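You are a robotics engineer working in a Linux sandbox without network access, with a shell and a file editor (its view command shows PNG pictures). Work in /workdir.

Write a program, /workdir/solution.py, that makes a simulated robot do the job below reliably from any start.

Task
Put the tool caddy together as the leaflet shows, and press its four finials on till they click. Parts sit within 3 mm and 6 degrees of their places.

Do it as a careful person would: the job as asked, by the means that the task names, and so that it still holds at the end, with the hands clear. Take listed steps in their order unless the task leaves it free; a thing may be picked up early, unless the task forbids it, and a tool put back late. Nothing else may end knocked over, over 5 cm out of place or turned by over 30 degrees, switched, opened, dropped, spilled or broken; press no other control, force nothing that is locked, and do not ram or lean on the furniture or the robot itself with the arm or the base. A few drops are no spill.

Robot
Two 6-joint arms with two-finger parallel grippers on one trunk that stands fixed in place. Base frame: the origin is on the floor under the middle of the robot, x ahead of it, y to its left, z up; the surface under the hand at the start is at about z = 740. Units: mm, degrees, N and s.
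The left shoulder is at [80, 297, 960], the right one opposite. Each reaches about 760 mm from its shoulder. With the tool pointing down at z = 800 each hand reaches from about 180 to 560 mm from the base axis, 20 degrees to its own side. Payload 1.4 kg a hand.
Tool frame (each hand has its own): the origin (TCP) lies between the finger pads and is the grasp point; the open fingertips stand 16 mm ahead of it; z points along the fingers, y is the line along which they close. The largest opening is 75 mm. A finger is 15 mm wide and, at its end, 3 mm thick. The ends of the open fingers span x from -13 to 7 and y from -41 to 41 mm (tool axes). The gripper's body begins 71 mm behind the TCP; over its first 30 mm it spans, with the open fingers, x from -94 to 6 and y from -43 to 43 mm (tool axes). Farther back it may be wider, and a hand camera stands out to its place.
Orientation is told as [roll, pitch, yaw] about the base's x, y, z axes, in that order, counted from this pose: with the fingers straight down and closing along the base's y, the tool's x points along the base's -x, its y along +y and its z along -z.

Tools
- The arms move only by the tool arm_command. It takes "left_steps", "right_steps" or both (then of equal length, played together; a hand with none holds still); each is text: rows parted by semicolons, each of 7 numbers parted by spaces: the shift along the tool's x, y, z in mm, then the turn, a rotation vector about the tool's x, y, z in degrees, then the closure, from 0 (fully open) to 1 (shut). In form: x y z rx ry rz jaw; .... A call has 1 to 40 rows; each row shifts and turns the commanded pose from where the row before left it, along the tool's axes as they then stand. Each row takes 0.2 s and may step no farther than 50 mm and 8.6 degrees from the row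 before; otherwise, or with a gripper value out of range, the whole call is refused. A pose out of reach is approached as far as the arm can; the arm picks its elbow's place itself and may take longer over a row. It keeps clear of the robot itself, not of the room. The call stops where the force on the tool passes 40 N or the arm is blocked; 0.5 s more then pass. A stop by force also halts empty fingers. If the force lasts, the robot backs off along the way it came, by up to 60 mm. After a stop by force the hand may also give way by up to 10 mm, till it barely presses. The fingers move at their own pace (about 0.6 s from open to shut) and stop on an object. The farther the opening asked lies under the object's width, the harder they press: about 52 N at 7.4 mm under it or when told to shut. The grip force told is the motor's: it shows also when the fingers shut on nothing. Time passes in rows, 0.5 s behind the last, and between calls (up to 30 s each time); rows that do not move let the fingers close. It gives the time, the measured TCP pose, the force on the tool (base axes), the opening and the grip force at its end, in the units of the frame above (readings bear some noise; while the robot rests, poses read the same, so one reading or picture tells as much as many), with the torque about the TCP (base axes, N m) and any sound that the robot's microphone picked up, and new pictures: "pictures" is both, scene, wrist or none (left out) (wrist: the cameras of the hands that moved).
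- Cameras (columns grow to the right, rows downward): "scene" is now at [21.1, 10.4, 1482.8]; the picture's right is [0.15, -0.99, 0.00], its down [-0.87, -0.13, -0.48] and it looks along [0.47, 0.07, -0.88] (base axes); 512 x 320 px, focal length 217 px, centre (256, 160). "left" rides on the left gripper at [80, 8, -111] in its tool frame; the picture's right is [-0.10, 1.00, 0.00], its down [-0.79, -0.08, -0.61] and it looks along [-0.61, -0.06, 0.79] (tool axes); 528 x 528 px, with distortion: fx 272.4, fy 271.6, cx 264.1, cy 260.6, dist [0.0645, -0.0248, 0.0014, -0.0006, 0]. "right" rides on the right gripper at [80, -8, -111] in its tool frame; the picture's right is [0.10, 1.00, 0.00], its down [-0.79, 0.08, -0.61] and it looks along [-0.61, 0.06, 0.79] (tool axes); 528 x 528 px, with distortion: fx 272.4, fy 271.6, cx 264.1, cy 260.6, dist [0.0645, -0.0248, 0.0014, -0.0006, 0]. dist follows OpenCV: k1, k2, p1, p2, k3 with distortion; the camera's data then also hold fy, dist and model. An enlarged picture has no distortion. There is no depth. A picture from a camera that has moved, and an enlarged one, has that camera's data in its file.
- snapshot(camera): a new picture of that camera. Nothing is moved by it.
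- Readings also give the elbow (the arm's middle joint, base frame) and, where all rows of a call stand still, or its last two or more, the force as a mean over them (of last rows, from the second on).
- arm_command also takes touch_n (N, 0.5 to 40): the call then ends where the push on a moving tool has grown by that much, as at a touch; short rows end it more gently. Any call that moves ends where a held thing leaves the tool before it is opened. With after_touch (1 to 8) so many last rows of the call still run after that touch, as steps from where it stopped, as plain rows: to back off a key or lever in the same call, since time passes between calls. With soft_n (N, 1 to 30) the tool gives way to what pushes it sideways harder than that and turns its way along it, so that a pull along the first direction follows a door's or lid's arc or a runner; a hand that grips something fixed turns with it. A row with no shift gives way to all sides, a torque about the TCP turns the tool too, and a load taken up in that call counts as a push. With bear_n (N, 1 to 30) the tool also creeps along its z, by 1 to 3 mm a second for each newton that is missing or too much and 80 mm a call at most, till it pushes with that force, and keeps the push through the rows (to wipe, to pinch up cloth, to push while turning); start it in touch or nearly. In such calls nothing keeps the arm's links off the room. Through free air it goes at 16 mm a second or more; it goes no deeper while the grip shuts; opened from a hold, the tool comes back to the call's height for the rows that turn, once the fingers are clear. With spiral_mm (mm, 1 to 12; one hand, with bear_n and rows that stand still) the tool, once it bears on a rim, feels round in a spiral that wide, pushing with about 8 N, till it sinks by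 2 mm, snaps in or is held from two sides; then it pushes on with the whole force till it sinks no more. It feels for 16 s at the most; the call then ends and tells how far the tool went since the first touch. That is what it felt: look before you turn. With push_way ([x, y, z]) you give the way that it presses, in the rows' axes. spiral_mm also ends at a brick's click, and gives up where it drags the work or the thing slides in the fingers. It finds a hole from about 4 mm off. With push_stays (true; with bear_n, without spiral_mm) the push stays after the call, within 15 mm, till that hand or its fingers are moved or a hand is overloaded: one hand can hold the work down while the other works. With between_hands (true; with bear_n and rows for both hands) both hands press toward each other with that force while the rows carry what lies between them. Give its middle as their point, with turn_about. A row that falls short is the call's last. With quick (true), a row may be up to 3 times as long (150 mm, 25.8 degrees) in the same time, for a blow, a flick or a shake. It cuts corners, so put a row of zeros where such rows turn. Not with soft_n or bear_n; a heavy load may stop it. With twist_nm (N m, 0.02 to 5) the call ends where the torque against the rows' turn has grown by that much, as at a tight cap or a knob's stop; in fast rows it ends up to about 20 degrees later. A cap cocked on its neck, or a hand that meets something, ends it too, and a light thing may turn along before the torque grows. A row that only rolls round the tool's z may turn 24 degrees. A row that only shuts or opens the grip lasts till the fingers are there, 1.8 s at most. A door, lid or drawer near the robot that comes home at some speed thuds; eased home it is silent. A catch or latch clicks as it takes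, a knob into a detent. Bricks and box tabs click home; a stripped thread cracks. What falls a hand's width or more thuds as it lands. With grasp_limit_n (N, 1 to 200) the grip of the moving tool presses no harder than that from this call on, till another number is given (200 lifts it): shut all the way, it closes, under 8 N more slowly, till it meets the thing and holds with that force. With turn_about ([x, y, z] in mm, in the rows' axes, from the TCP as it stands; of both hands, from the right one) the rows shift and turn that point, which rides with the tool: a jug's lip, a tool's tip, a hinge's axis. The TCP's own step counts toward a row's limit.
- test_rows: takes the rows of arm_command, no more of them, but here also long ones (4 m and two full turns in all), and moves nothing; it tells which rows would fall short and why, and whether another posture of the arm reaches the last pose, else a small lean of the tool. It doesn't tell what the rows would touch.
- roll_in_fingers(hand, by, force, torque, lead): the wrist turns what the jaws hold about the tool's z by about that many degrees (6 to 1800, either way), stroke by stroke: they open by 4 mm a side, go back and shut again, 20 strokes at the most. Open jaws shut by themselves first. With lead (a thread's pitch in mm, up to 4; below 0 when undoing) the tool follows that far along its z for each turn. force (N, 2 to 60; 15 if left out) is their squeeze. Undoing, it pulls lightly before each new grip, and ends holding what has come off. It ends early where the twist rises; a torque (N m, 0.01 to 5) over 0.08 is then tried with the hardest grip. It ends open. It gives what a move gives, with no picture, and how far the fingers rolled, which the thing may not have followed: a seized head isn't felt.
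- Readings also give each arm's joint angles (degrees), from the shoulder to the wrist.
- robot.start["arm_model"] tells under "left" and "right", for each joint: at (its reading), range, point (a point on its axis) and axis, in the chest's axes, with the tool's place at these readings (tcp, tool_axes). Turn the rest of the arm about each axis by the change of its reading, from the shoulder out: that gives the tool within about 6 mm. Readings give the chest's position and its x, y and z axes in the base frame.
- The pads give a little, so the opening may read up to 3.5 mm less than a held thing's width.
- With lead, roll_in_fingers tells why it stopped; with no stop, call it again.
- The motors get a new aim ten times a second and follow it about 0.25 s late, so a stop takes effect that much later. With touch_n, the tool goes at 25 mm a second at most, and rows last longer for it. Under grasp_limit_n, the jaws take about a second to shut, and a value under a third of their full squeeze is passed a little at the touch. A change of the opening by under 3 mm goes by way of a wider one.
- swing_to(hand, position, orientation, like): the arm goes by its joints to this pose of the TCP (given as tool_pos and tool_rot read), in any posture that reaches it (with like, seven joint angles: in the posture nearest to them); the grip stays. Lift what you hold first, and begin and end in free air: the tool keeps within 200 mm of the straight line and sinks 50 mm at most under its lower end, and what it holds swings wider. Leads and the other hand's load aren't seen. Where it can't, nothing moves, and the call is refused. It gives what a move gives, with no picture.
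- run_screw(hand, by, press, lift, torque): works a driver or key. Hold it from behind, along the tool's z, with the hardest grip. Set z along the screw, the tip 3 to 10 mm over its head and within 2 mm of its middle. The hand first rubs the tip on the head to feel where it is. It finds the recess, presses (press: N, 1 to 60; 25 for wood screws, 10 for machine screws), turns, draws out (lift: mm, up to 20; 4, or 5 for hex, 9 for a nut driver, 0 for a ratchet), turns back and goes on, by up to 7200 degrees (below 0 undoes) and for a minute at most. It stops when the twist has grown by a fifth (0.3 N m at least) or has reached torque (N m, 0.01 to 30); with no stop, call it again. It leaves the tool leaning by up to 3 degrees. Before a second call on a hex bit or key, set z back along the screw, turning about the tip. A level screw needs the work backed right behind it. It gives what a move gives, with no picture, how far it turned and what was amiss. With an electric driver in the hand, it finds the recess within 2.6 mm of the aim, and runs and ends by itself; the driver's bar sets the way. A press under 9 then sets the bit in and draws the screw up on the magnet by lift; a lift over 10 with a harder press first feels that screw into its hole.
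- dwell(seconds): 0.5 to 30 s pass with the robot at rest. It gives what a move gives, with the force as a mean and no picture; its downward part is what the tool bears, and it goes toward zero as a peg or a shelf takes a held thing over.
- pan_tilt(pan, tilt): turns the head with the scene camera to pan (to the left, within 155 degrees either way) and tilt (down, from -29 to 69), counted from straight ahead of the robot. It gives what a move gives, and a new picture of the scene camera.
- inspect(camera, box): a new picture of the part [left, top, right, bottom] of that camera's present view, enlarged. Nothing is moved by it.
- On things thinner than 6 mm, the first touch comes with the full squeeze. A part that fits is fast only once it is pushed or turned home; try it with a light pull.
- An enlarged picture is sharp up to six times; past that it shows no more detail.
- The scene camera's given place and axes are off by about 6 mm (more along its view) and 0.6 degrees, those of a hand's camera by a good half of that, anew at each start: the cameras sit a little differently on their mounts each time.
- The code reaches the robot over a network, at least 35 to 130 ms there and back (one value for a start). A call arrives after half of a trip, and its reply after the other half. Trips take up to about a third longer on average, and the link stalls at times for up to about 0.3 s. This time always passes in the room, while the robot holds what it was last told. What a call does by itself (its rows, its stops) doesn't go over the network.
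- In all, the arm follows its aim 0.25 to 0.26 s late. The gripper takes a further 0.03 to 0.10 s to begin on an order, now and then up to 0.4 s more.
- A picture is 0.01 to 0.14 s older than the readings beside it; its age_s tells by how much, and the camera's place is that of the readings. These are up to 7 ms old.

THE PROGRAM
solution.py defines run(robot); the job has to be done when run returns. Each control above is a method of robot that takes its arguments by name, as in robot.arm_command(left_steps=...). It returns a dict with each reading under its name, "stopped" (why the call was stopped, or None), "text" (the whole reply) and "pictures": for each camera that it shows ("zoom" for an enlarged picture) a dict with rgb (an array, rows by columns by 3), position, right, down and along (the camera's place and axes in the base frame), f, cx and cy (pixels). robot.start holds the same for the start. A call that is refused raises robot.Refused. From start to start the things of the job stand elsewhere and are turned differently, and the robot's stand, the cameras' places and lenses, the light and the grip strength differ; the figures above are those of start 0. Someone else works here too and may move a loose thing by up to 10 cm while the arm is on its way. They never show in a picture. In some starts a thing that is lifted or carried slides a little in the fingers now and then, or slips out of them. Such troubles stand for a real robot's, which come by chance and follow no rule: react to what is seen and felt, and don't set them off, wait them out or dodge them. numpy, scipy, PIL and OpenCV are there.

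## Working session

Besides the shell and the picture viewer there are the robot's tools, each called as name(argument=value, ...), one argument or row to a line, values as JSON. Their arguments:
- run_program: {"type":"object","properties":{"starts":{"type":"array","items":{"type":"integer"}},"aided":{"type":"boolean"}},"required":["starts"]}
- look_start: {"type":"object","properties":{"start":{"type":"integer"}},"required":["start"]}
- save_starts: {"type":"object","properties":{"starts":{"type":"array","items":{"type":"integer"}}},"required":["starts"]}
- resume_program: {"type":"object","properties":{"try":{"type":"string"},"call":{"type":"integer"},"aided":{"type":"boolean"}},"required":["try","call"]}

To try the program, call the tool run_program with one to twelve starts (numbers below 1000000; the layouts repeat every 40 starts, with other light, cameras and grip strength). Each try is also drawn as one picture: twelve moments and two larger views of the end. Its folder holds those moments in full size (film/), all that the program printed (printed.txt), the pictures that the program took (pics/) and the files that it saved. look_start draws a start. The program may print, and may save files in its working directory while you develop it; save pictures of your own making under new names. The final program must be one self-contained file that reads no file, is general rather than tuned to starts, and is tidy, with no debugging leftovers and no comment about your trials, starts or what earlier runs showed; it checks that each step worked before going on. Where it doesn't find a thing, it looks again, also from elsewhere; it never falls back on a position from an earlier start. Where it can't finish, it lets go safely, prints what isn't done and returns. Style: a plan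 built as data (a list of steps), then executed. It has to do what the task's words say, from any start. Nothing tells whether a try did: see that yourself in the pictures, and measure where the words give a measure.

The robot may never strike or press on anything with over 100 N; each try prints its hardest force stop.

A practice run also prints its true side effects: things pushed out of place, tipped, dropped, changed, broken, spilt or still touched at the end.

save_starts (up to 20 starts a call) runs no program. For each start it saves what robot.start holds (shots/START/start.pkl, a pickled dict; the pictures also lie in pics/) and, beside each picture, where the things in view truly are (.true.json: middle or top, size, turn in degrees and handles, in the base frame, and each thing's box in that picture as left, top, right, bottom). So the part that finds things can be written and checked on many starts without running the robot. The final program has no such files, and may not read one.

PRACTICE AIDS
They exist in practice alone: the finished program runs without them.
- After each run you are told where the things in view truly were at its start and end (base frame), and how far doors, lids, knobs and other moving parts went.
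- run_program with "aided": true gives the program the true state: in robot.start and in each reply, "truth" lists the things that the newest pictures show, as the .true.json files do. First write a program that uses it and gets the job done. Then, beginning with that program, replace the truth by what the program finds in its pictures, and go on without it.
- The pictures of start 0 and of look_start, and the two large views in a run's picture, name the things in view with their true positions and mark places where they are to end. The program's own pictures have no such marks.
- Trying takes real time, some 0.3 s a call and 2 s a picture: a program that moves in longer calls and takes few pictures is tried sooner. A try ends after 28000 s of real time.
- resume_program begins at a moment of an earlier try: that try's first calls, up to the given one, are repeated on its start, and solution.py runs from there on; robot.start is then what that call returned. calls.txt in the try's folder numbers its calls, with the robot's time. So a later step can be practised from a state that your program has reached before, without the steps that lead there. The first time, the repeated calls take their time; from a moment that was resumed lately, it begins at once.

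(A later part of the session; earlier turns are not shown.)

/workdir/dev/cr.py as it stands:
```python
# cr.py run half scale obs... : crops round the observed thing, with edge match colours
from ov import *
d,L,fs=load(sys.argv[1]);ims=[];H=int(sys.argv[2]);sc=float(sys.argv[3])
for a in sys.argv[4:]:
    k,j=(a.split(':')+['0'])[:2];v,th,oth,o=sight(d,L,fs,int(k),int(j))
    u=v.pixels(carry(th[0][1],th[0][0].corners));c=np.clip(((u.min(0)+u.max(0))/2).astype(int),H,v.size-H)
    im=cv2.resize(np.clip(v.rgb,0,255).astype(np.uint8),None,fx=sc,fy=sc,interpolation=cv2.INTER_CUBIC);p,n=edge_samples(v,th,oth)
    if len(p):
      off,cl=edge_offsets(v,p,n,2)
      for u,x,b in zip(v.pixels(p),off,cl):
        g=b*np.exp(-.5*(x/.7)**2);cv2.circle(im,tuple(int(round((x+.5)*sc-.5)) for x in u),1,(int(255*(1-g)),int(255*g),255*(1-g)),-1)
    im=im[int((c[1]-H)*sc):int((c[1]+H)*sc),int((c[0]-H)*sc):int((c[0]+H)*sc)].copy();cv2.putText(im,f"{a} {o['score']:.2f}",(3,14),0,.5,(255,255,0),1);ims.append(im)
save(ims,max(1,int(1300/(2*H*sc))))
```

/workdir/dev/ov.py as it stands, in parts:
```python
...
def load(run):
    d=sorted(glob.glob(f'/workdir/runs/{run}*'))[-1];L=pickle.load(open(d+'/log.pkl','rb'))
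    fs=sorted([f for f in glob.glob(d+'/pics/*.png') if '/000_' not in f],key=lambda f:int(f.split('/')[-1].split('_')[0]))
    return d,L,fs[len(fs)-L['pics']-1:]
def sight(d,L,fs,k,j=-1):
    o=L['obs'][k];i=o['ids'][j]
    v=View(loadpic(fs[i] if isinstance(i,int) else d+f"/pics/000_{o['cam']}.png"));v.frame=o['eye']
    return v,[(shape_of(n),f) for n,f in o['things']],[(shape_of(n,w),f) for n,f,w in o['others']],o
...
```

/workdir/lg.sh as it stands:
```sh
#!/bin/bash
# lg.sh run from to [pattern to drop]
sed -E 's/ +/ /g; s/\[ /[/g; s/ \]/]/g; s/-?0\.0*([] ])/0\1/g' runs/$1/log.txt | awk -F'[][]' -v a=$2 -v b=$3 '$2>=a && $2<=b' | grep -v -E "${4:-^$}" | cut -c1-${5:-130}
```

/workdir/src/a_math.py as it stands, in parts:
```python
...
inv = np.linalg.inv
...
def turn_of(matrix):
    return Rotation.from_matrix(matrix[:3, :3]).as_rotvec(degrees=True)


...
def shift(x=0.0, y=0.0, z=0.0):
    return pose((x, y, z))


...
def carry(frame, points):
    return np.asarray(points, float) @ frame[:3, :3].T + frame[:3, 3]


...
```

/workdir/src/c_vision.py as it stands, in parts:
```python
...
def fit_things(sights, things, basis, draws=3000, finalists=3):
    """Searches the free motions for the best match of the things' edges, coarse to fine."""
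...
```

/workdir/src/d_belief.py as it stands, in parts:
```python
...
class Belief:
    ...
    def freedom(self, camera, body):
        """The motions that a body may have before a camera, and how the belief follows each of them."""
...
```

View /workdir/runs/019_start0/film.png

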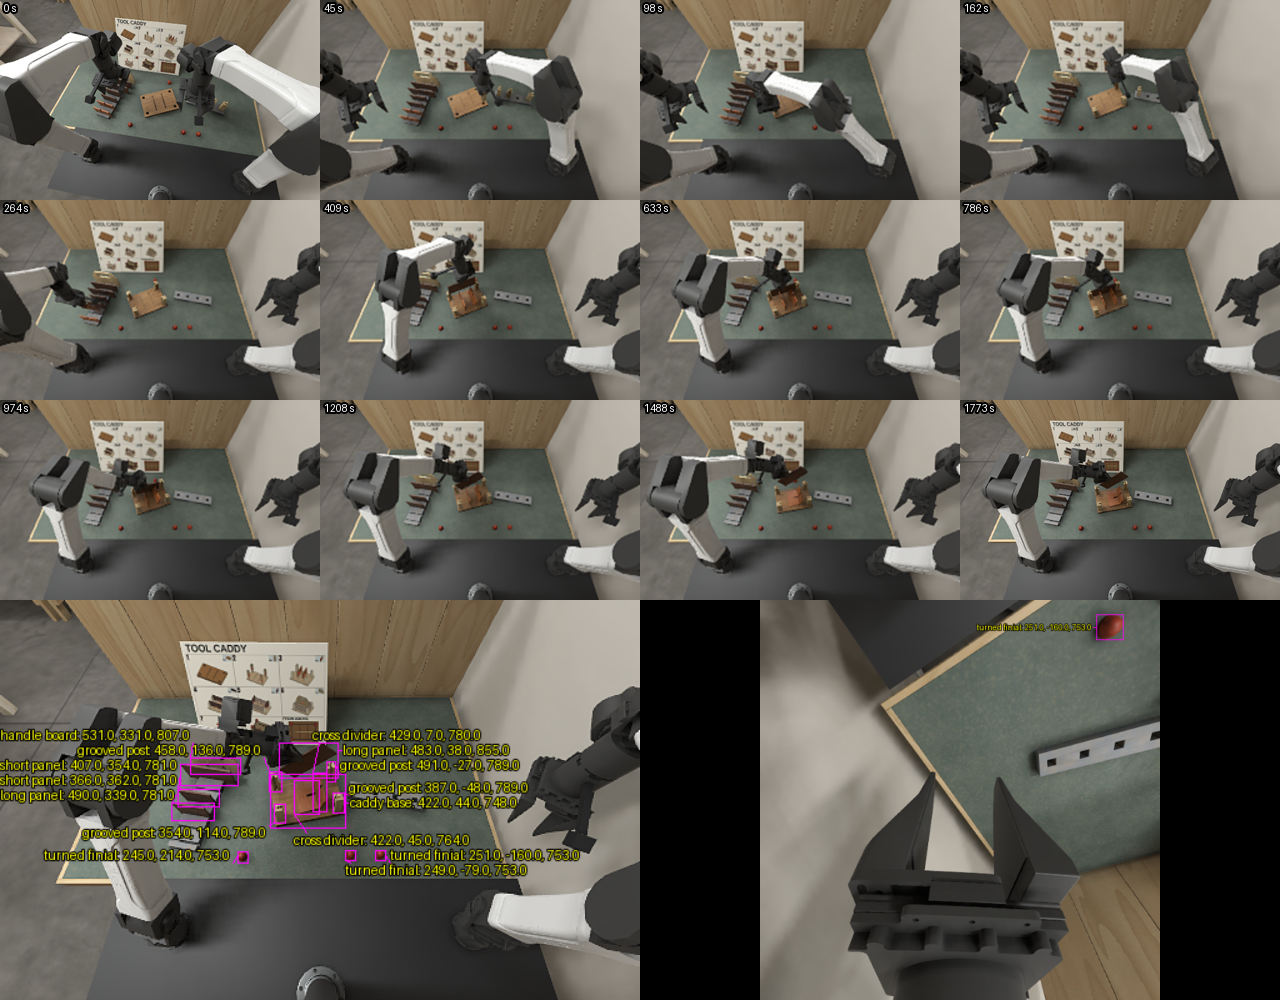

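```bash
cd /workdir && ./lg.sh 019_start0 170 212 'File|\^|^ |haul' 150 | cut -c1-120 | head -64
```

```text
[170] obs70 left base s=0.71 n=1263 chi=0.9 [0.1 -0.4 0.1] [0 0 0] 0.6s
[170] obs71 left divider s=0.73 n=160 chi=1.8 [-0.3 -0.7 -0.2] [-0.4 0.3 -0.4] 0.2s
[170] slack [-0.35 -0.73 -0.16 -0.35 0.31 -0.39]
[170] JOB long panel 11.38 left [463.6 336.58 746.] [-10 0 52.] lean 12.0 [0 -53. 0]
[172] obs72 left panel rack s=0.61 n=776 chi=0.3 [-2.5 -2.2 0] [-0.1 0 0.6] 0.7s
[172] obs73 left long panel s=0.78 n=94 chi=0.3 [0 -0.1 0] [0 0 0.1] 0.2s
[174] obs74 left panel rack s=0.58 n=790 chi=0.3 [1.6 -0.2 -0.4] [-0.2 0 -0.4] 0.7s
[174] obs75 left long panel s=0.78 n=100 chi=0.4 [0 0.1 0] [0.1 0 0] 0.2s
[174] pre-grasp [-1.45 0.55 -0.52]
[175] down [-0.44 1.87 0.63] [-0.27 0.03 0.01]
[177] opening 5.2
[182] obs76 left long panel s=0.58 n=78 chi=0.6 [0.9 -0.2 1.7] [-0.8 -2. 0] 0.4s
[182] obs77 left base s=0.77 n=853 chi=0.9 [-0.9 -2.1 0.4] [0.1 0.2 0] 0.5s
[182] obs78 left post s=0.81 n=98 chi=0.3 [0 0 -0.1] [0 0 0.1] 0.2s
[182] obs79 left post s=0.82 n=38 chi=0.3 [0 0.1 0] [0 0 0] 0.2s
[182] feet [0.04 0.86 114.53 -0.05 0.66 119.75] held [-0.82 0.39 1.27 -0.69 -1.93 0.05]
[183] settled [0 0] [0.61 3.17 83.21 0.6 3.28 85.14]
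[184] settled [4.31 4.03 82.12 4.28 4.54 85.15]
[185] settled [1.99 2.47 82.31 1.98 2.66 84.02]
[187] obs80 left long panel s=0.55 n=153 chi=3.0 [-1. 0 0.3] [-0.1 0.3 -0.2] 0.4s
[187] obs81 left base s=0.67 n=1314 chi=0.3 [-0.6 1.7 -1.6] [0 0 -0.1] 0.8s
[187] obs82 left post s=0.70 n=392 chi=0.9 [-0.1 0.1 -0.1] [0 0.1 -0.1] 0.3s
[187] obs83 left post s=0.43 n=12 chi=0.2 [0 0 0] [0 0 0] 0.1s
[187] feet [0.98 4.99 84.08 0.98 4.94 85.06] held [-1.56 0.47 1.59 -0.78 -1.59 -0.12]
[188] settled [2.48 2.74 80.84 2.47 3.28 82.63]
[189] settled [0.63 -1.2 67.29 0.62 -1.63 65.86]
[190] lower 59.0 [0.27 0.2 65.09 0.26 0.53 66.81]
[191] lower 43.0 [0.96 -0.49 62.75 0.94 -0.71 64.74]
[191] MISS long panel [0 0]
[193] settled [0 0] [-5.46 -3.92 70.7 -5.49 -3.87 67.72]
[194] settled [-3.28 -2.92 74.05 -3.3 -3.17 71.86]
[195] settled [-3.65 -2.09 74.92 -3.66 -2.1 73.51]
[197] obs84 left long panel s=0.42 n=135 chi=2.9 [0.2 0 -0.1] [0 -0.6 0] 0.6s
[197] obs85 left long panel s=0.60 n=147 chi=0.3 [2.8 0.2 0.3] [-0.4 -2.5 0.4] 1.0s
[197] obs86 left base s=0.53 n=1359 chi=4.5 [-0.8 1. -1.1] [-0.3 0.1 -0.1] 1.8s
[197] obs87 left post s=0.77 n=408 chi=1.6 [-0.1 0 0] [0 0.2 -0.2] 0.4s
[197] obs88 left post s=0.11 n=11 chi=0 [0 0 0] [0 0 0] 0.2s
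[197] feet [-1.15 -0.35 72.52 -1.24 1.01 77.55] held [-0.97 1. 1.47 -1.27 -4.09 0.2]
[198] lower 59.0 [-1.16 0.86 55.84 -1.17 0.69 55.06]
[199] lower 43.0 [-0.58 -0.16 42.23 -0.58 0.18 42.16]
[200] lower 27.0 [0.49 -0.32 25.88 0.49 0.27 26.14]
[201] lower 11.0 [0.66 -0.01 14.14 0.66 0.28 14.11]
[202] lower -7.0 [-1.06 -0.16 11.39 -1.06 0.23 10.82]
[203] push 10 [0.12 3.1 1.57 -0.28 -0.84 0.11] [-3.0, 2.0, 8.3] [-0.25, -0.23, 0.04] ['t:425.8']
[203] pushed [-2.02 0.17 11.8 -2.02 0.84 10.69] 5.2
[204] eased [-1.58 0.99 12.3 -1.58 1.94 11.73]
[204] MISS long panel [0 0]
[206] settled [0 0] [-0.07 -0.59 82.02 -0.07 -0.87 81.71]
[207] settled [-0.37 -1. 82.42 -0.37 -1.42 81.57]
[208] settled [-1.83 -1.3 71.05 -1.83 -0.89 70.49]
[210] obs89 left long panel s=0.56 n=130 chi=1.8 [0.2 0 -0.3] [0 -0.4 0] 0.5s
[210] obs90 left base s=0.56 n=1368 chi=3.9 [-0.8 -0.7 -1.5] [-0.3 0.1 0] 0.8s
[210] obs91 left post s=0.75 n=405 chi=0.9 [0 0 0.1] [0 0.1 0.2] 0.3s
[210] obs92 left post s=0 n=0 chi=0 [0 0 0] [0 0 0] 0.0s
[210] feet [-2.18 -0.3 71.05 -2.18 0.04 71.21] held [-1.06 1. 1.12 -1.31 -4.53 0.14]
[211] settled [-2.84 -2.07 72.19 -2.84 -1.94 71.53]
[212] settled [-0.35 -0.35 74.87 -0.35 -0.31 73.96]
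```

```bash
cd /workdir/dev && cat > js.py <<'E'
# js.py run from to : joints, forces
from ov import *
d,L,fs=load(sys.argv[1])
for i in range(int(sys.argv[2])-1,int(sys.argv[3])):
    n,k,r=L['calls'][i]
    a='left' if 'left_steps' in k or k.get('hand')=='left' else 'right'
    if a+'_tool_pos' in r: print(i+1,n[:3],a[0],len(k.get(a+'_steps','').split(';')),*[np.array(r[a+x]).round(p).tolist() for x,p in(('_tool_pos',1),('_joint angles',1),('_ft_force',1),('_ft_torque',2))],r[a+'_opening'],r.get('heard',''))
E
python js.py 019_start0 181 204; python ov.py 019_start0 0.8 77 81 86
```

```text
181 arm l 5 [452.0, 116.0, 922.8] [25.1, 39.6, 0.0, 63.3, 70.8, 80.4, -38.5] [-9.8, 4.4, -3.0] [0.04, -0.08, 0.06] 5.2 
183 arm l 12 [455.0, 115.3, 889.3] [25.5, 41.6, 0.0, 67.6, 65.1, 81.8, -38.1] [3.8, 0.2, 6.8] [-0.38, -0.14, -0.13] 5.2 
184 arm l 10 [457.1, 112.6, 888.6] [25.7, 41.8, 0.0, 67.4, 64.6, 81.8, -37.8] [2.7, 0.5, 8.4] [-0.47, -0.21, -0.07] 5.2 
185 arm l 11 [454.9, 113.7, 888.3] [25.7, 41.7, 0.0, 67.5, 65.0, 81.9, -37.9] [3.9, 0.4, 9.7] [-0.5, -0.19, -0.09] 5.2 
188 arm l 10 [454.3, 111.3, 885.0] [26.1, 41.5, 0.0, 68.7, 63.6, 82.1, -37.4] [1.3, 1.7, 7.8] [-0.5, -0.21, -0.1] 5.2 
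189 arm l 11 [450.7, 110.7, 870.8] [26.3, 42.8, 0.0, 69.6, 62.8, 82.1, -37.5] [3.2, -1.3, 5.1] [-0.12, -0.02, -0.05] 5.2 
190 arm l 7 [451.2, 112.4, 870.0] [26.0, 41.4, 0.0, 72.3, 60.3, 81.8, -37.5] [6.8, -2.8, 5.0] [-0.08, -0.03, -0.08] 5.2 
191 arm l 8 [450.2, 111.4, 867.7] [26.3, 40.9, 0.0, 73.5, 59.1, 82.1, -37.5] [1.5, 1.7, 15.7] [-0.57, -0.19, -0.15] 5.2 
192 arm l 5 [449.7, 111.6, 877.8] [26.4, 40.8, 0.0, 71.5, 61.7, 82.5, -37.3] [-1.2, 1.8, -3.9] [-0.06, -0.01, -0.09] 5.2 
193 arm l 11 [446.2, 114.9, 874.1] [26.2, 41.9, 0.0, 70.6, 63.4, 82.3, -37.5] [0.9, 1.4, 1.9] [-0.01, 0.08, -0.06] 5.2 
194 arm l 11 [447.8, 113.5, 877.8] [26.2, 42.0, 0.0, 69.5, 64.1, 82.1, -37.6] [1.0, 1.4, 2.3] [-0.02, 0.01, -0.09] 5.2 
195 arm l 11 [448.4, 114.4, 879.0] [26.0, 41.7, 0.0, 69.8, 63.9, 81.9, -37.7] [2.0, 0.4, 1.9] [0.02, 0.03, -0.07] 5.2 
198 arm l 9 [449.4, 113.0, 859.9] [27.0, 44.0, 0.0, 70.3, 62.1, 84.2, -37.5] [1.2, 0.4, 2.2] [-0.04, 0.05, -0.06] 5.2 
199 arm l 7 [448.5, 112.5, 846.8] [27.0, 44.4, 0.0, 72.6, 59.2, 84.1, -37.2] [1.6, 0.1, 2.1] [0.05, 0.03, -0.08] 5.2 
200 arm l 7 [448.7, 111.7, 830.8] [27.0, 45.4, 0.0, 74.7, 56.0, 84.0, -37.1] [1.4, 0.8, 2.9] [0.02, 0.03, -0.04] 5.2 
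201 arm l 7 [449.0, 111.6, 819.1] [27.1, 46.5, 0.0, 75.4, 54.3, 84.0, -37.2] [0.1, 1.5, 3.7] [-0.31, -0.08, 0.09] 5.2 
202 arm l 8 [448.1, 112.9, 816.1] [27.1, 46.5, 0.0, 76.2, 53.7, 84.3, -37.2] [3.4, -0.1, 12.6] [-0.32, -0.04, 0.04] 5.2 
203 arm l 6 [448.2, 113.8, 816.3] [27.0, 46.6, 0.0, 76.1, 53.8, 84.4, -37.2] [-3.0, 2.0, 8.3] [-0.25, -0.23, 0.04] 5.2 
204 arm l 3 [449.1, 113.9, 817.0] [26.9, 46.5, 0.0, 75.9, 53.8, 84.4, -37.1] [-3.0, 2.6, 0.8] [-0.19, -0.14, -0.03] 5.2 
```

View /workdir/pics/m.png

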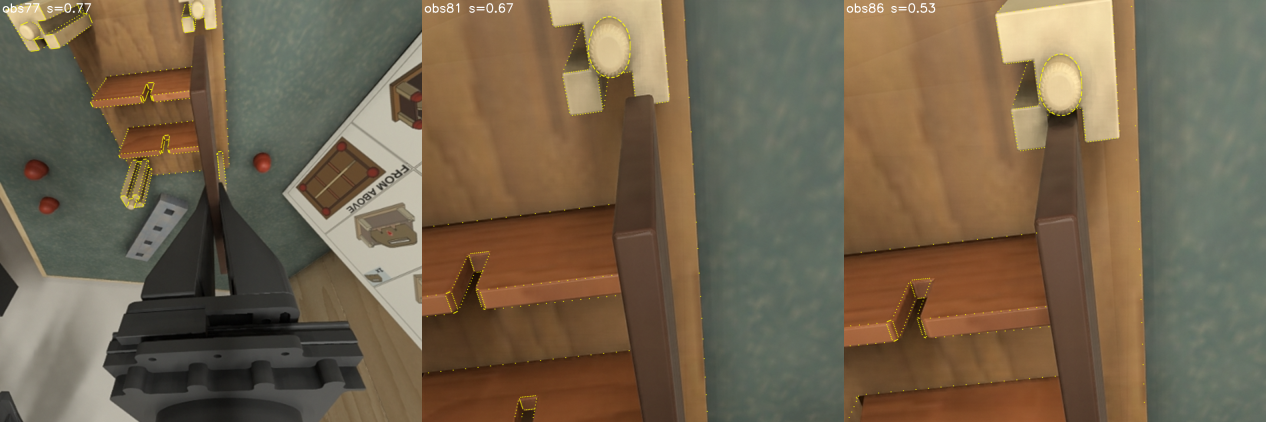

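```bash
cd /workdir/dev && python js.py 019_start0 175 181; python cr.py 019_start0 200 1.6 76:0 85:0 && cd .. && ./lg.sh 019_start18 0 500 'obs[0-9]|File|\^|^ |haul|push |pre-grasp|down|opening|lower [1-5]|settled' 130 | sed -n '30,100p'
```

```text
175 arm l 11 [445.9, 336.7, 796.9] [-7.5, 37.5, 0.0, 96.6, 45.5, 99.6, 73.1] [-0.8, 0.5, 2.2] [-0.1, 0.02, 0.1] 17.0 
176 arm l 3 [446.3, 337.8, 797.0] [-7.7, 37.5, 0.0, 96.5, 45.5, 99.5, 73.1] [-1.1, 0.5, -0.9] [-0.03, 0.03, 0.01] 17.0 
177 arm l 1 [446.5, 338.0, 797.1] [-7.7, 37.5, 0.0, 96.5, 45.4, 99.5, 73.1] [-1.0, 0.0, -0.5] [0.0, 0.04, 0.01] 5.2 
178 arm l 7 [447.0, 336.8, 815.5] [-7.5, 35.8, 0.0, 94.6, 49.2, 99.6, 73.0] [0.4, -0.3, -3.2] [-0.04, -0.07, 0.05] 5.2 
179 arm l 8 [448.8, 336.8, 880.1] [-7.4, 30.9, 0.0, 86.9, 61.5, 99.6, 72.6] [-1.8, 0.0, -4.2] [-0.07, -0.08, 0.04] 5.2 
180 arm l 40 [445.9, 116.5, 922.8] [25.4, 37.8, 0.0, 66.2, 69.5, 80.4, -38.5] [-9.1, 4.1, -3.3] [0.05, -0.04, 0.08] 5.2 
181 arm l 5 [452.0, 116.0, 922.8] [25.1, 39.6, 0.0, 63.3, 70.8, 80.4, -38.5] [-9.8, 4.4, -3.0] [0.04, -0.08, 0.06] 5.2 
[100] pushed [0.58 0.48 0.17] 21.3
[101] eased [1. 0.38 1.37]
[107] slack [-0.09 0.08 0.02 -0.11 0.1 0.18]
[107] JOB post 8.37 right [273.3 -196.03 760] [1. 0 60] lean 30 [-83. 53. 0]
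[118] feet [2.26 2.25 61.08] held [0.43 0.07 0.61 0.54 -0.08 0.09]
[121] feet [2.05 -1.13 21.05] held [0.31 0.06 0.54 0.58 -0.14 0.07]
[124] lower -7.0 [-0.5 -0.31 1.1]
[125] pushed [0.83 2.02 0.39] 21.7
[126] eased [-1.22 2.54 2.04]
[132] slack [0.09 -0.14 0.17 -0.08 -0.44 0.55]
[132] JOB divider 12.43 left [294.42 328.22 746.] [14. 0 44.] lean 12.0 [-28. 0 -7.]
[145] feet [-2.96 7.71 52.27 -2.96 7.43 53.25] held [1.8 0.05 0.75 -0.15 -0.26 0]
[149] feet [-1.6 1.26 13.06 -1.6 1.45 13.46] held [1.79 0.05 0.73 -0.19 -0.29 0.07]
[151] lower -7.0 [1.28 -0.23 -0.51 1.28 -0.75 -0.26]
[152] pushed [1.26 -1.12 -1.05 1.26 -1.34 -0.47] 5.1
[153] eased [0.5 -0.71 -0.13 0.5 -0.72 0.28]
[159] slack [2.6 -2.8 -2.9 -2.71 -1.78 -0.19]
[159] JOB divider 12.43 left [334.62 325.45 746.] [14. 0 44.] lean 12.0 [28. 0 -7.]
[172] feet [-0.45 1.74 54.3 -0.45 1.85 54.71] held [1.29 0.04 0.56 0.08 -0.31 -0.06]
[175] feet [-0.7 1.78 14.54 -0.7 1.31 14.82] held [1.27 -0.04 0.56 -0.03 -0.38 -0.02]
[178] lower -7.0 [0.2 0.93 6. 0.19 1.34 5.98]
[178] MISS divider [0 0]
[183] feet [-1.09 -0.08 13.91 -1.09 -0.22 13.86] held [1.25 -0.05 0.58 -0.06 -0.41 -0.03]
[184] lower -7.0 [0.51 1.4 5.82 0.51 1.29 5.72]
[184] MISS divider [0.14 -0.01]
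[189] feet [-0.11 1.49 14.24 -0.11 1.91 14.52] held [1.26 -0.05 0.57 -0.08 -0.43 -0.02]
[191] lower -7.0 [1. -0.12 -0.99 1. -0.29 -0.76]
[192] pushed [0.36 -1.06 -1.8 0.36 -0.81 -1.4] 5.1
[193] eased [-0.07 -0.5 -0.09 -0.07 -0.34 0.15]
[199] slack [2.87 -2.2 -3.48 -2.2 -1.88 0.56]
[199] JOB long panel 12.28 left [458.38 307.86 746.] [-10 0 52.] lean 12.0 [0 -53. 0]
[211] feet [0.08 3.08 111.28 0.06 5.4 110.09] held [1.04 0.22 -0.3 -0.19 -0.28 0.14]
[214] feet [2.46 1.13 75.13 2.46 0.64 75.08] held [2.3 -0.2 -4.49 0.03 0.18 0.1]
[220] lower -7.0 [-0.46 -0.3 -3.76 -0.46 -0.37 -3.68]
[221] pushed [-1.43 -0.22 -4.01 -1.43 -0.29 -4.46] 5.0
[222] eased [-0.27 0.24 -2.97 -0.27 0.37 -2.89]
[228] slack [0.03 0.33 0.05 -0.4 -0.32 0.15]
[228] JOB long panel 3.46 left [499.76 301.65 746.] [-10 0 64.] lean 12.0 [0 53. 0]
[239] feet [1.3 -0.9 111.74 1.3 -0.91 112.27] held [1.86 0.1 -0.14 -0.02 -0.26 0.13]
[242] feet [-0.18 0.01 76.11 -0.18 -0.51 76.77] held [2.05 0.03 -0.38 -0.07 -0.67 0.14]
[247] lower -7.0 [-0.2 0.55 -0.93 -0.2 0.62 -0.86]
[248] pushed [-0.94 0.32 -0.99 -0.94 0.66 -1.45] 5.0
[249] eased [-0.13 -0.17 0.08 -0.13 -0.31 0.15]
[255] slack [-0.08 0.23 -0.01 -0.2 -0.15 0.11]
[255] JOB short panel 12.02 left [416.7 313.34 746.] [0 0 52.] lean 12.0 [-83. 0 0]
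[267] feet [-0.29 -0.72 111.99 -0.35 -0.61 115.38] held [0.13 0.1 -0.74 -0.21 -2.2 -0.19]
[270] feet [-0.4 0.24 72.68 -0.41 0.48 71.49] held [2.34 -0.16 -5.33 -0.03 -1.39 0.08]
[276] lower -7.0 [-0.18 -0.21 -2.97 -0.18 0.05 -2.86]
[277] pushed [1.16 -0.9 -3.45 1.16 -0.67 -3.02] 5.1
[278] eased [1.35 0.16 -2.37 1.34 0.29 -2.11]
[284] slack [0.3 -0.53 0.08 -0.12 0.13 -0.08]
[284] JOB short panel 11.97 left [375.41 319.66 746.] [0 0 52.] lean 12.0 [83. 0 0]
[297] feet [-1.78 1.61 117.19 -1.79 2.59 118.03] held [0.85 -0.03 -0.18 0.02 -0.5 -0.04]
[302] feet [-0.3 -0.24 74.4 -0.3 -0.15 74.73] held [0.93 -0.07 -0.18 -0.04 -0.61 0.01]
[307] lower -7.0 [-0.96 0.37 -1.38 -0.96 0.31 -1.18]
[308] pushed [0.44 -0.34 -2.45 0.44 -0.48 -1.94] 5.1
[309] eased [0.47 -0.12 -0.65 0.47 -0.22 -0.14]
[315] slack [0.25 0.49 0.08 -0.17 -0.01 0.11]
[315] JOB handle board 12.06 left [542.59 295.97 746.] [-8. 0 70] lean 12.0 [0 0 0]
[327] feet [0.93 2.06 107.89 0.86 2.99 103.32] held [3.9 -0.12 -3.32 0.31 1.34 0.11]
[331] feet [-1.04 0.05 77.3 -1.05 -0.97 75.71] held [4.2 -0.18 -3.83 0.22 1.62 0.12]
[336] lower -7.0 [-0.51 -0.17 -2.68 -0.51 -0.76 -2.49]
[337] pushed [-1.6 0.1 -3.23 -1.6 0 -3.58] 5.7
[338] eased [-0.17 0.56 -2.42 -0.18 0.73 -1.94]
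[344] slack [-1.64 0.02 -0.9 -0.2 0.25 -0.03]
[344] JOB finial 11.86 left [357.27 -126.09 740] [-4.1 0 19.09] lean 20 [83. 53. 70]
[355] feet [0.03 1. 52.37] held [1.56 0.18 2.89 -0.01 -0.03 0.03]
[358] feet [1.16 1.82 20.06] held [1.13 0.18 3.13 -0.06 -0.1 0.06]
[360] lower -7.0 [0.11 -0.9 1.24]
[361] eased [0.89 -0.13 2.95]
[367] slack [0.13 -0.03 0 -0.02 0.06 0]
```

View /workdir/pics/m.png

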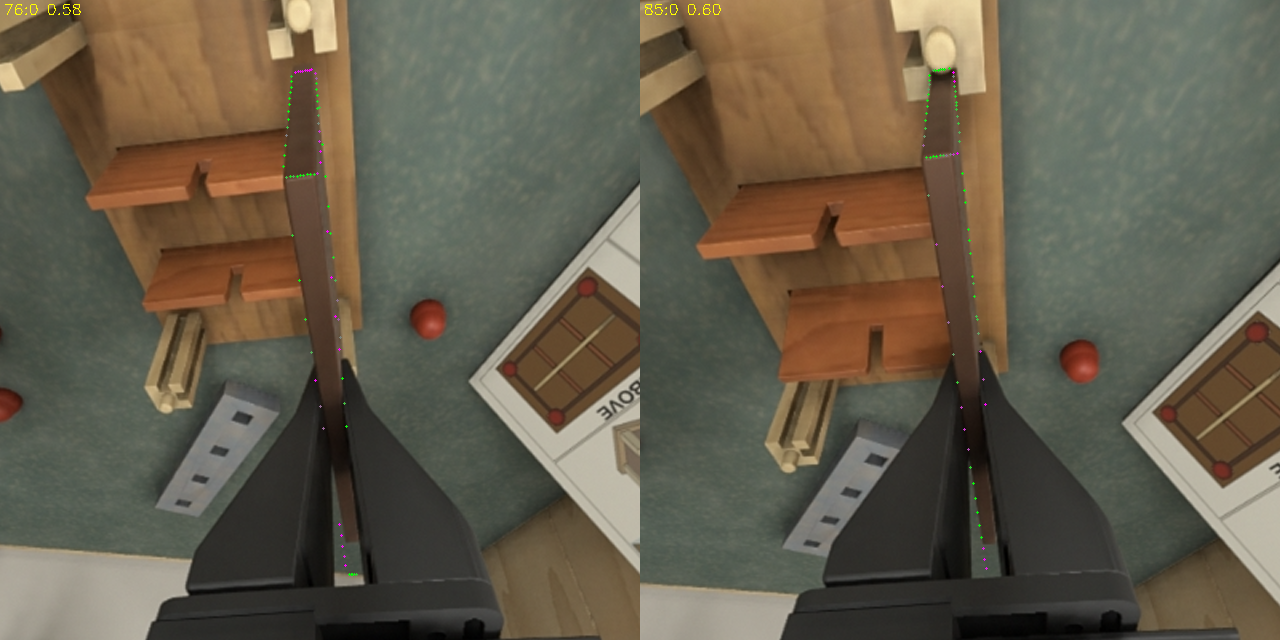

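```bash
cd /workdir/dev && grep -E 'obs[0-9]+ left (long|short|handle|divider)' ../runs/019_start18/log.txt | sed -E 's/ +/ /g' | cut -c1-100 | head -60
```

```text
[135] obs55 left divider s=0.64 n=169 chi=0.4 [ 0. -0.1 0. ] [-0.1 0. 0. ] 0.3s
[137] obs57 left divider s=0.64 n=172 chi=0.7 [-0. -0.1 0. ] [-0.1 0. 0.1] 0.3s
[145] obs58 left divider s=0.57 n=155 chi=1.9 [ 2.2 -0.1 0.5] [-0.3 -0.3 -0.2] 0.4s
[145] obs59 left divider s=0.57 n=155 chi=1.0 [ 2.2 -0.1 0.5] [-0.4 -0.3 -0.2] 0.5s
[149] obs61 left divider s=0.59 n=241 chi=0.7 [-0. -0. -0.] [-0.1 0. 0.1] 0.4s
[159] obs64 left divider s=0.52 n=158 chi=0.9 [-0.4 0.1 -0.2] [ 0.1 -0.1 0. ] 0.2s
[159] obs65 left divider s=0.67 n=153 chi=0.7 [ 2.6 -2.8 -2.9] [-2.7 -1.8 -0.2] 0.5s
[162] obs67 left divider s=0.65 n=167 chi=0.3 [-0. 0. -0.] [-0. -0. -0.1] 0.2s
[164] obs69 left divider s=0.65 n=171 chi=0.4 [ 0. -0.1 0. ] [-0. 0. 0.1] 0.2s
[172] obs70 left divider s=0.62 n=159 chi=1.2 [1.6 0.1 0.5] [ 0.1 -0.3 -0.1] 0.4s
[175] obs72 left divider s=0.58 n=243 chi=1.7 [ 0. -0.2 -0. ] [-0.1 -0.1 0. ] 0.4s
[183] obs74 left divider s=0.49 n=243 chi=0.4 [ 0. -0. 0.] [-0. -0. -0.] 0.4s
[183] obs75 left divider s=0.52 n=243 chi=1.0 [ 0. -0.1 0. ] [-0.2 -0. 0.2] 0.9s
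[189] obs77 left divider s=0.57 n=243 chi=0.4 [ 0. -0. -0.] [-0. -0. 0.] 0.3s
[199] obs80 left divider s=0.53 n=158 chi=1.5 [-0.6 0. -0.3] [-0.4 0. 0.1] 0.2s
[199] obs81 left divider s=0.67 n=154 chi=1.3 [ 2.9 -2.2 -3.5] [-2.2 -1.9 0.6] 0.5s
[202] obs83 left long panel s=0.67 n=94 chi=0.5 [-0. -0. -0.] [ 0.1 -0. 0.1] 0.2s
[204] obs86 left long panel s=0.69 n=99 chi=0.9 [ 0.1 0.1 -0. ] [-0.1 -0. -0.1] 0.2s
[211] obs87 left long panel s=0.71 n=73 chi=1.3 [ 1.3 0.1 -0.3] [-0.2 -0.3 0.2] 0.3s
[214] obs92 left long panel s=0.66 n=143 chi=1.7 [ 0.4 -0.1 -1.7] [ 0.1 0.1 -0. ] 0.5s
[214] obs93 left long panel s=0.69 n=148 chi=0.2 [ 0.8 -0.2 -4.3] [ 0.2 0.5 -0. ] 0.8s
[228] obs99 left long panel s=0.66 n=45 chi=1.1 [0. 0.3 0.1] [-0.4 -0.3 0.2] 0.1s
[230] obs101 left long panel s=0.66 n=94 chi=0.3 [ 0.1 0. -0. ] [ 0.1 -0. -0. ] 0.2s
[232] obs103 left long panel s=0.68 n=98 chi=0.9 [ 0.1 0. -0. ] [-0.1 -0. -0.1] 0.2s
[239] obs104 left long panel s=0.68 n=74 chi=1.6 [ 2.2 0.1 -0.1] [-0. -0.3 0.1] 0.3s
[242] obs108 left long panel s=0.53 n=148 chi=1.7 [ 0.6 -0.1 -0.2] [-0. -0.4 0. ] 0.4s
[242] obs109 left long panel s=0.55 n=149 chi=0.2 [ 1.3 -0.2 -3.4] [-0. -0. 0.] 0.6s
[255] obs115 left long panel s=0.58 n=65 chi=0.6 [-0.1 0.2 -0. ] [-0.2 -0.1 0.1] 0.2s
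[257] obs117 left short panel s=0.57 n=83 chi=0.5 [ 0. -0.1 -0. ] [ 0.1 -0. 0.1] 0.2s
[259] obs119 left short panel s=0.57 n=88 chi=0.3 [ 0. -0. -0.] [-0.1 -0. -0. ] 0.2s
[267] obs120 left short panel s=0.68 n=73 chi=0.3 [ 2.2 -0.1 -0.8] [-0.2 -2.2 -0.2] 0.4s
[270] obs124 left short panel s=0.62 n=132 chi=1.4 [ 0.2 -0. -1. ] [0. 0.2 0.1] 0.4s
[270] obs125 left short panel s=0.66 n=134 chi=0.2 [ 1.3 -0.1 -4.7] [0.2 0.8 0.3] 0.7s
[284] obs130 left short panel s=0.64 n=57 chi=1.2 [ 0.3 -0.5 0.1] [-0.1 0.1 -0.1] 0.2s
[287] obs132 left short panel s=0.60 n=79 chi=0.9 [-0. -0.2 -0. ] [ 0.3 -0. -0. ] 0.2s
[289] obs134 left short panel s=0.58 n=88 chi=0.5 [ 0.1 -0. -0. ] [-0.1 -0. 0. ] 0.2s
[297] obs135 left short panel s=0.81 n=75 chi=0.8 [ 1.3 -0. -0.2] [ 0. -0.5 -0. ] 0.4s
[302] obs139 left short panel s=0.73 n=135 chi=1.1 [ 0.2 -0.1 -0. ] [-0.1 -0.1 0.1] 0.4s
[302] obs140 left short panel s=0.71 n=141 chi=0.7 [ 1. -0.1 -0.5] [-0.1 -0.4 0.2] 0.6s
[315] obs145 left short panel s=0.60 n=59 chi=1.1 [0.2 0.5 0.1] [-0.2 -0. 0.1] 0.1s
[318] obs147 left handle board s=0.65 n=279 chi=1.0 [-0.2 0.2 -0.2] [0.1 0.1 0. ] 0.3s
[320] obs149 left handle board s=0.55 n=304 chi=3.2 [0.1 0.2 0.2] [ 0.5 0.1 -0.5] 0.3s
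[327] obs150 left handle board s=0.67 n=269 chi=1.5 [ 2.4 0.3 -3.6] [0.3 1.3 0.1] 0.7s
[327] obs152 left divider s=0.57 n=85 chi=0.5 [-2.5 -0.1 2.1] [-0.4 1.4 0. ] 0.2s
[327] obs153 left divider s=0.46 n=69 chi=0.3 [-2.9 -0. 2.4] [-0.2 1.7 -0.2] 0.2s
[331] obs154 left handle board s=0.64 n=425 chi=2.0 [-0. -0.2 -0.5] [-0.1 0.3 0. ] 0.6s
[331] obs156 left divider s=0.47 n=269 chi=0.5 [ 0. 0. -0.1] [-0. 0. 0.] 0.3s
[331] obs157 left divider s=0.48 n=217 chi=0.6 [ 0.1 0.1 -0. ] [ 0. -0. -0.1] 0.3s
[344] obs159 left handle board s=0.54 n=250 chi=1.4 [-0.4 -0. -0.1] [-0.2 -0.7 -0. ] 0.4s
[344] obs160 left handle board s=0.57 n=251 chi=0.9 [-1.6 0. -0.9] [-0.2 0.2 -0. ] 0.6s
```

```bash
cd /workdir/dev && python cr.py 019_start18 215 1 64 65 87 93:0 93:1 125:0 125:1 150 154:1
```

```text
(no output)
```

View /workdir/pics/m.png

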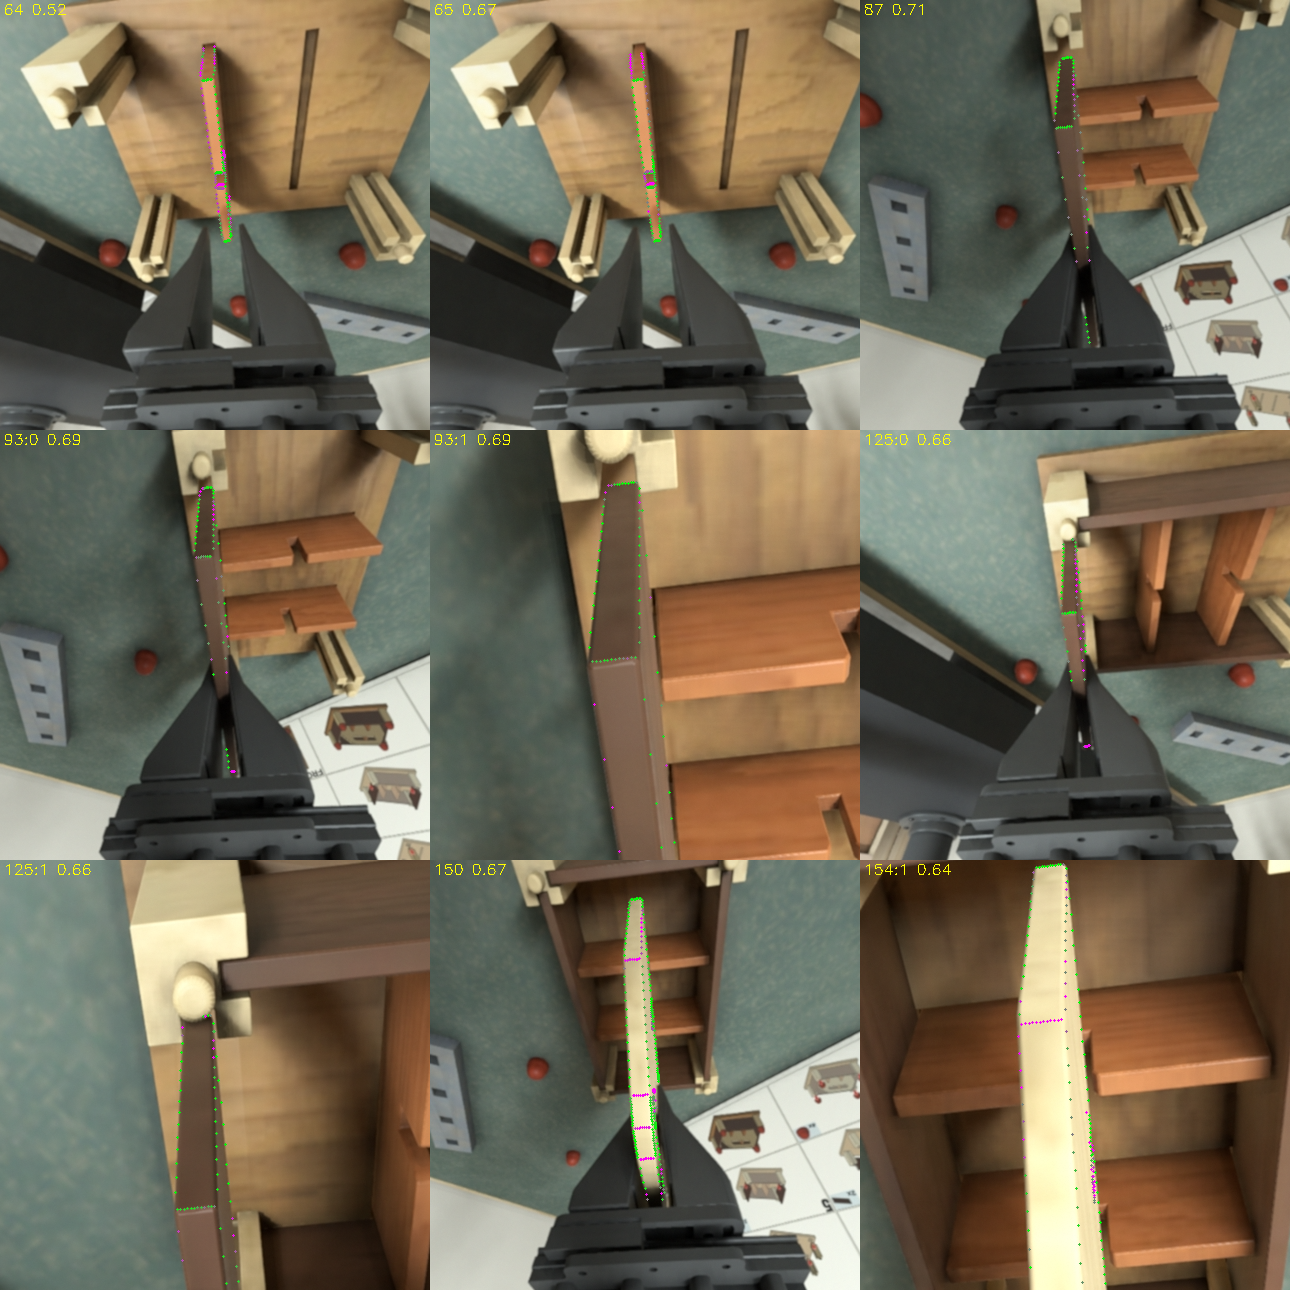

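```bash
cd /workdir/dev && cat > t15.py <<'E'
# score of held boards along the line of sight
from ov import *
for run,ks in (('019_start0',(76,80,85,89,93)),('019_start18',(87,92,104,108,120,124,135,139,150,154))):
  d,L,fs=load(run)
  for k in ks:
    sights=[]
    for j in range(len(L['obs'][k]['ids'])):
        v,th,oth,o=sight(d,L,fs,k,j);v.frame=o['eye0'];sights.append((v,oth))
    P=o['before'];sh=th[0][0];out=[]
    for z in range(6,-19,-3):
        Q=P@shift(z=z);G=Q@shift(-10,0,52)
        f=fit_things(sights,[(sh,Q)],freedom(G,(3,.35,.2),(.35,3,.35)),800)
        out.append((f.score,(inv(P)@f.motion@Q)))
    b=max(out,key=lambda e:e[0])[1]
    print(run[-2:],k,o['things'][0][0][:5],' '.join(f'{s:.2f}' for s,_ in out),(carry(b,(-10,0,52))-(-10,0,52)).round(1),turn_of(b).round(1))
E
python t15.py
```

```text
t0 76 long  0.49 0.55 0.51 0.53 0.58 0.66 0.69 0.57 0.63 [  3.   -0.2 -11.9] [-0.1 -0.3  0.4]
t0 80 long  0.58 0.64 0.68 0.67 0.61 0.62 0.70 0.74 0.71 [  3.1  -0.5 -15.1] [0.6 2.2 0.2]
t0 85 long  0.52 0.57 0.60 0.60 0.57 0.60 0.68 0.72 0.67 [  4.5  -0.6 -14.9] [ 0.7 -1.   0.4]
t0 89 long  0.52 0.59 0.62 0.58 0.54 0.51 0.61 0.61 0.52 [0.1 0.  0. ] [ 0. -2. -0.]
t0 93 long  0.53 0.59 0.62 0.60 0.55 0.48 0.59 0.47 0.54 [0. 0. 0.] [ 0.  -1.3  0. ]
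18 87 long  0.58 0.65 0.71 0.73 0.70 0.68 0.63 0.60 0.48 [ 1.9 -0.  -3. ] [-0.   0.1  0.2]
18 92 long  0.54 0.57 0.62 0.69 0.68 0.55 0.57 0.54 0.47 [ 0.9 -0.3 -3. ] [ 0.2  0.3 -0. ]
18 104 long  0.60 0.57 0.68 0.65 0.64 0.60 0.56 0.54 0.50 [ 1.9  0.1 -0. ] [-0.  -0.3  0.1]
18 108 long  0.47 0.46 0.52 0.56 0.57 0.58 0.55 0.52 0.49 [ 1.8 -0.4 -9. ] [ 0.   2.2 -0.1]
18 120 short 0.58 0.65 0.68 0.70 0.66 0.62 0.59 0.54 0.50 [ 1.1  0.  -3. ] [-0.1 -1.9 -0.1]
18 124 short 0.58 0.57 0.62 0.67 0.64 0.62 0.57 0.62 0.63 [ 1.3 -0.2 -3. ] [0.2 0.5 0.2]
18 135 short 0.64 0.73 0.81 0.73 0.70 0.68 0.64 0.62 0.60 [ 0.8 -0.  -0.1] [ 0.  -0.5 -0. ]
18 139 short 0.56 0.60 0.73 0.60 0.68 0.64 0.61 0.60 0.59 [ 0.1 -0.1 -0. ] [-0.1 -0.1  0.1]
18 150 handl 0.53 0.57 0.62 0.67 0.65 0.60 0.58 0.54 0.49 [ 4.4 -0.  -3.1] [0.3 2.7 0.2]
18 154 handl 0.52 0.57 0.64 0.63 0.60 0.56 0.51 0.47 0.44 [ 0.5 -0.1 -0.1] [-0.1  0.9  0.1]
```

```bash
cd /workdir && ./lg.sh 019_start3 9 95 'obs[0-9]|File|\^|^ |settled|haul|push ' 150 | head -50; echo; ./lg.sh 019_start19 0 200 'obs[0-9]|File|\^|^ |settled|haul|push|pre-gr|down|open|feet|lower|eased|slack' 150 | head -24; echo;  ./lg.sh 019_start18 0 12 'obs[0-9]' 150; ./lg.sh 019_start18 344 440 'obs[0-9]|settled|pre-gr|down' 150 | head -36
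```

```text
[10] base [528.7 37.22 756.] 34.54
[10] panel rack [623.56 259.57 760] -83.55
[10] post rack [576.78 -290.79 760] -108.55
[10] finial [527.79 -452.95 740] 0.0
[10] finial [467.45 -446.79 740] 0.0
[10] finial [463.7 -175.62 740] 0.0
[10] finial [395.37 -123.72 740] 0.0
[10] slide? base now [0.08 6.03 -14.55 -14.46 -16.58] best [10 10 10 10 10] -11.45 15.18
[14] pre-grasp [-0.09 0.66 1.3]
[15] down [2.49 -3.14 1.72] [0.13 0.37 0.38]
[17] opening 24.9
[29] SLIDE base [528.7 37.22] -> [408.7 7.22] 60 left base 9.35
[34] pre-grasp [0.75 -1.1 0.17]
[35] down [0.77 2.51 -0.54] [0.04 0.12 -0.32]
[37] opening 48.3
[55] slid [2.26 1.71 0] 0.4
[55] JOB post 12.29 right [550.31 -376.91 760] [0 -1. 60] lean 15.0 [83. 53. 0]
[60] pre-grasp [2.05 0.8 4.62]
[62] pre-grasp [2.05 -0.35 4.23]
[63] down [-3.81 0.29 -5.2] [-0.08 -0.64 -0.05]
[66] pre-grasp [2.87 0.19 1.88]
[67] down [-5.57 -1.71 -7.26] [-0.08 -1.02 0.32]
[70] pre-grasp [-0.13 0.25 -0.02]
[71] down [-4.46 0.65 -8.06] [-0.25 -0.71 -0.39]
[74] pre-grasp [-2.53 1.59 -2.8]
[75] down [-4.98 -1.78 -7.44] [-0.14 -1.13 0.26]
[78] pre-grasp [-0.36 0.47 -1.49]
[79] down [-5.7 -1.58 -7.85] [0.01 -0.7 0.38]
[80] TROUBLE the fingers did not get round the post
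[92] base [402.05 8.33 756.] 94.04
[92] panel rack [624.29 251.93 760] -84.31
[92] post rack [570.12 -297.83 760] -109.31
[92] finial [527.79 -452.95 740] 0.0
[92] finial [467.45 -446.79 740] 0.0
[92] finial [463.7 -175.62 740] 0.0
[92] finial [376.14 -175.04 740] 0.0
[92] JOB post 12.27 right [560.53 -325.2 760] [-1. 0 60] lean 15.0 [-83. -53. 0]

[10] base [273.32 78.5 756.] -64.05
[10] panel rack [290.95 333.58 760] -77.03
[10] post rack [393.93 -208.11 760] -77.42
[10] finial [330.76 -382.91 740] 0.0
[10] finial [487.71 -169.54 740] 0.0
[10] finial [283.74 -132. 740] 0.0
[10] finial [235.18 -228.95 740] 0.0
[10] slide? base now [4.91 8.42 2.4 9.31 10] best [10 10 10 10 10] 7.75 17.6
[10] SLIDE base [273.32 78.5] -> [333.32 78.5] 0 left base 10.01
[29] slid [2.69 1.16 0] 0.12
[29] JOB post 12.52 right [411.87 -293.12 760] [0 -1. 60] lean 15.0 [83. -53. 0]
[56] JOB post 10.74 right [381.56 -119.88 760] [1. 0 60] lean 30 [-83. 53. 0]
[81] JOB post 10.62 right [395.53 -175.9 760] [1. 0 60] lean 30 [-83. -53. 0]
[108] JOB post 3.75 right [410.51 -232.26 760] [0 1. 60] lean 42.0 [83. 53. 0]
[135] slide? panel rack now [-28.44 10 10 10] best [10 10 10 10] -45.43 -43.43
[135] JOB divider -15.81 left [206.17 312.87 746.] [14. 0 44.] lean 12.0 [28. 0 -7.]
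[135] TROUBLE a divider or its seat is out of reach
[147] base [339.98 77.37 756.] -62.85
[147] panel rack [287.83 333.28 760] -75.77
[147] post rack [402.92 -205.64 760] -75.62
[147] finial [330.76 -382.91 740] 0.0
[147] finial [487.71 -169.54 740] 0.0
[147] finial [283.74 -132. 740] 0.0
[147] finial [235.18 -228.95 740] 0.0

[10] base [359.98 57.13 756.] -35.14
[10] panel rack [418.74 311.05 760] -98.54
[10] post rack [311.39 -270.78 760] -61.27
[10] finial [519.74 -262.24 740] 0.0
[10] finial [357.27 -126.09 740] 0.0
[10] JOB post 12.7 right [353.2 -347.07 760] [-1. 0 60] lean 15.0 [83. -53. 0]
[344] slack [-1.64 0.02 -0.9 -0.2 0.25 -0.03]
[344] JOB finial 11.86 left [357.27 -126.09 740] [-4.1 0 19.09] lean 20 [83. 53. 70]
[351] opening 22.9
[355] feet [0.03 1. 52.37] held [1.56 0.18 2.89 -0.01 -0.03 0.03]
[358] feet [1.16 1.82 20.06] held [1.13 0.18 3.13 -0.06 -0.1 0.06]
[360] lower -7.0 [0.11 -0.9 1.24]
[361] eased [0.89 -0.13 2.95]
[367] slack [0.13 -0.03 0 -0.02 0.06 0]
[367] JOB finial 11.62 right [519.74 -262.24 740] [-2.08 0 18.8] lean 10 [83. -53. 70]
[375] opening 23.1
[379] feet [-4.96 4.4 54.] held [-0.27 -0.05 -0.59 0 0 0]
[382] feet [-1.13 0.78 18.1] held [-0.57 -0.07 -0.25 0.04 0.1 0]
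[383] lower -7.0 [0.52 -2.52 0.4]
[384] eased [0.3 -2.05 1.32]
[390] slack [0.01 -0.14 0.04 -0.06 0.07 0]
[390] TROUBLE a finial is not to be seen
[402] base [360.66 60 756.] -34.5
[402] panel rack [416.03 314.34 760] -97.8
[402] post rack [313.87 -269.66 760] -60.43
[402] finial [208.14 -123.16 740] 0.0
[409] opening 24.7
[421] JOB finial 11.22 right [254.34 -52.22 740] [-2.08 0 18.8] lean 10 [-83. -53. 70]
[428] opening 23.3
[432] feet [0.53 -0.49 56.58] held [1.19 -0.06 0.6 0.01 -0.02 0]
[435] feet [0.22 1.83 17.4] held [1.27 -0.11 0.53 -0.07 0.05 0.01]
[437] lower -7.0 [2.62 -1.02 11.16]
[437] MISS finial [-1.04 -0.06]
```

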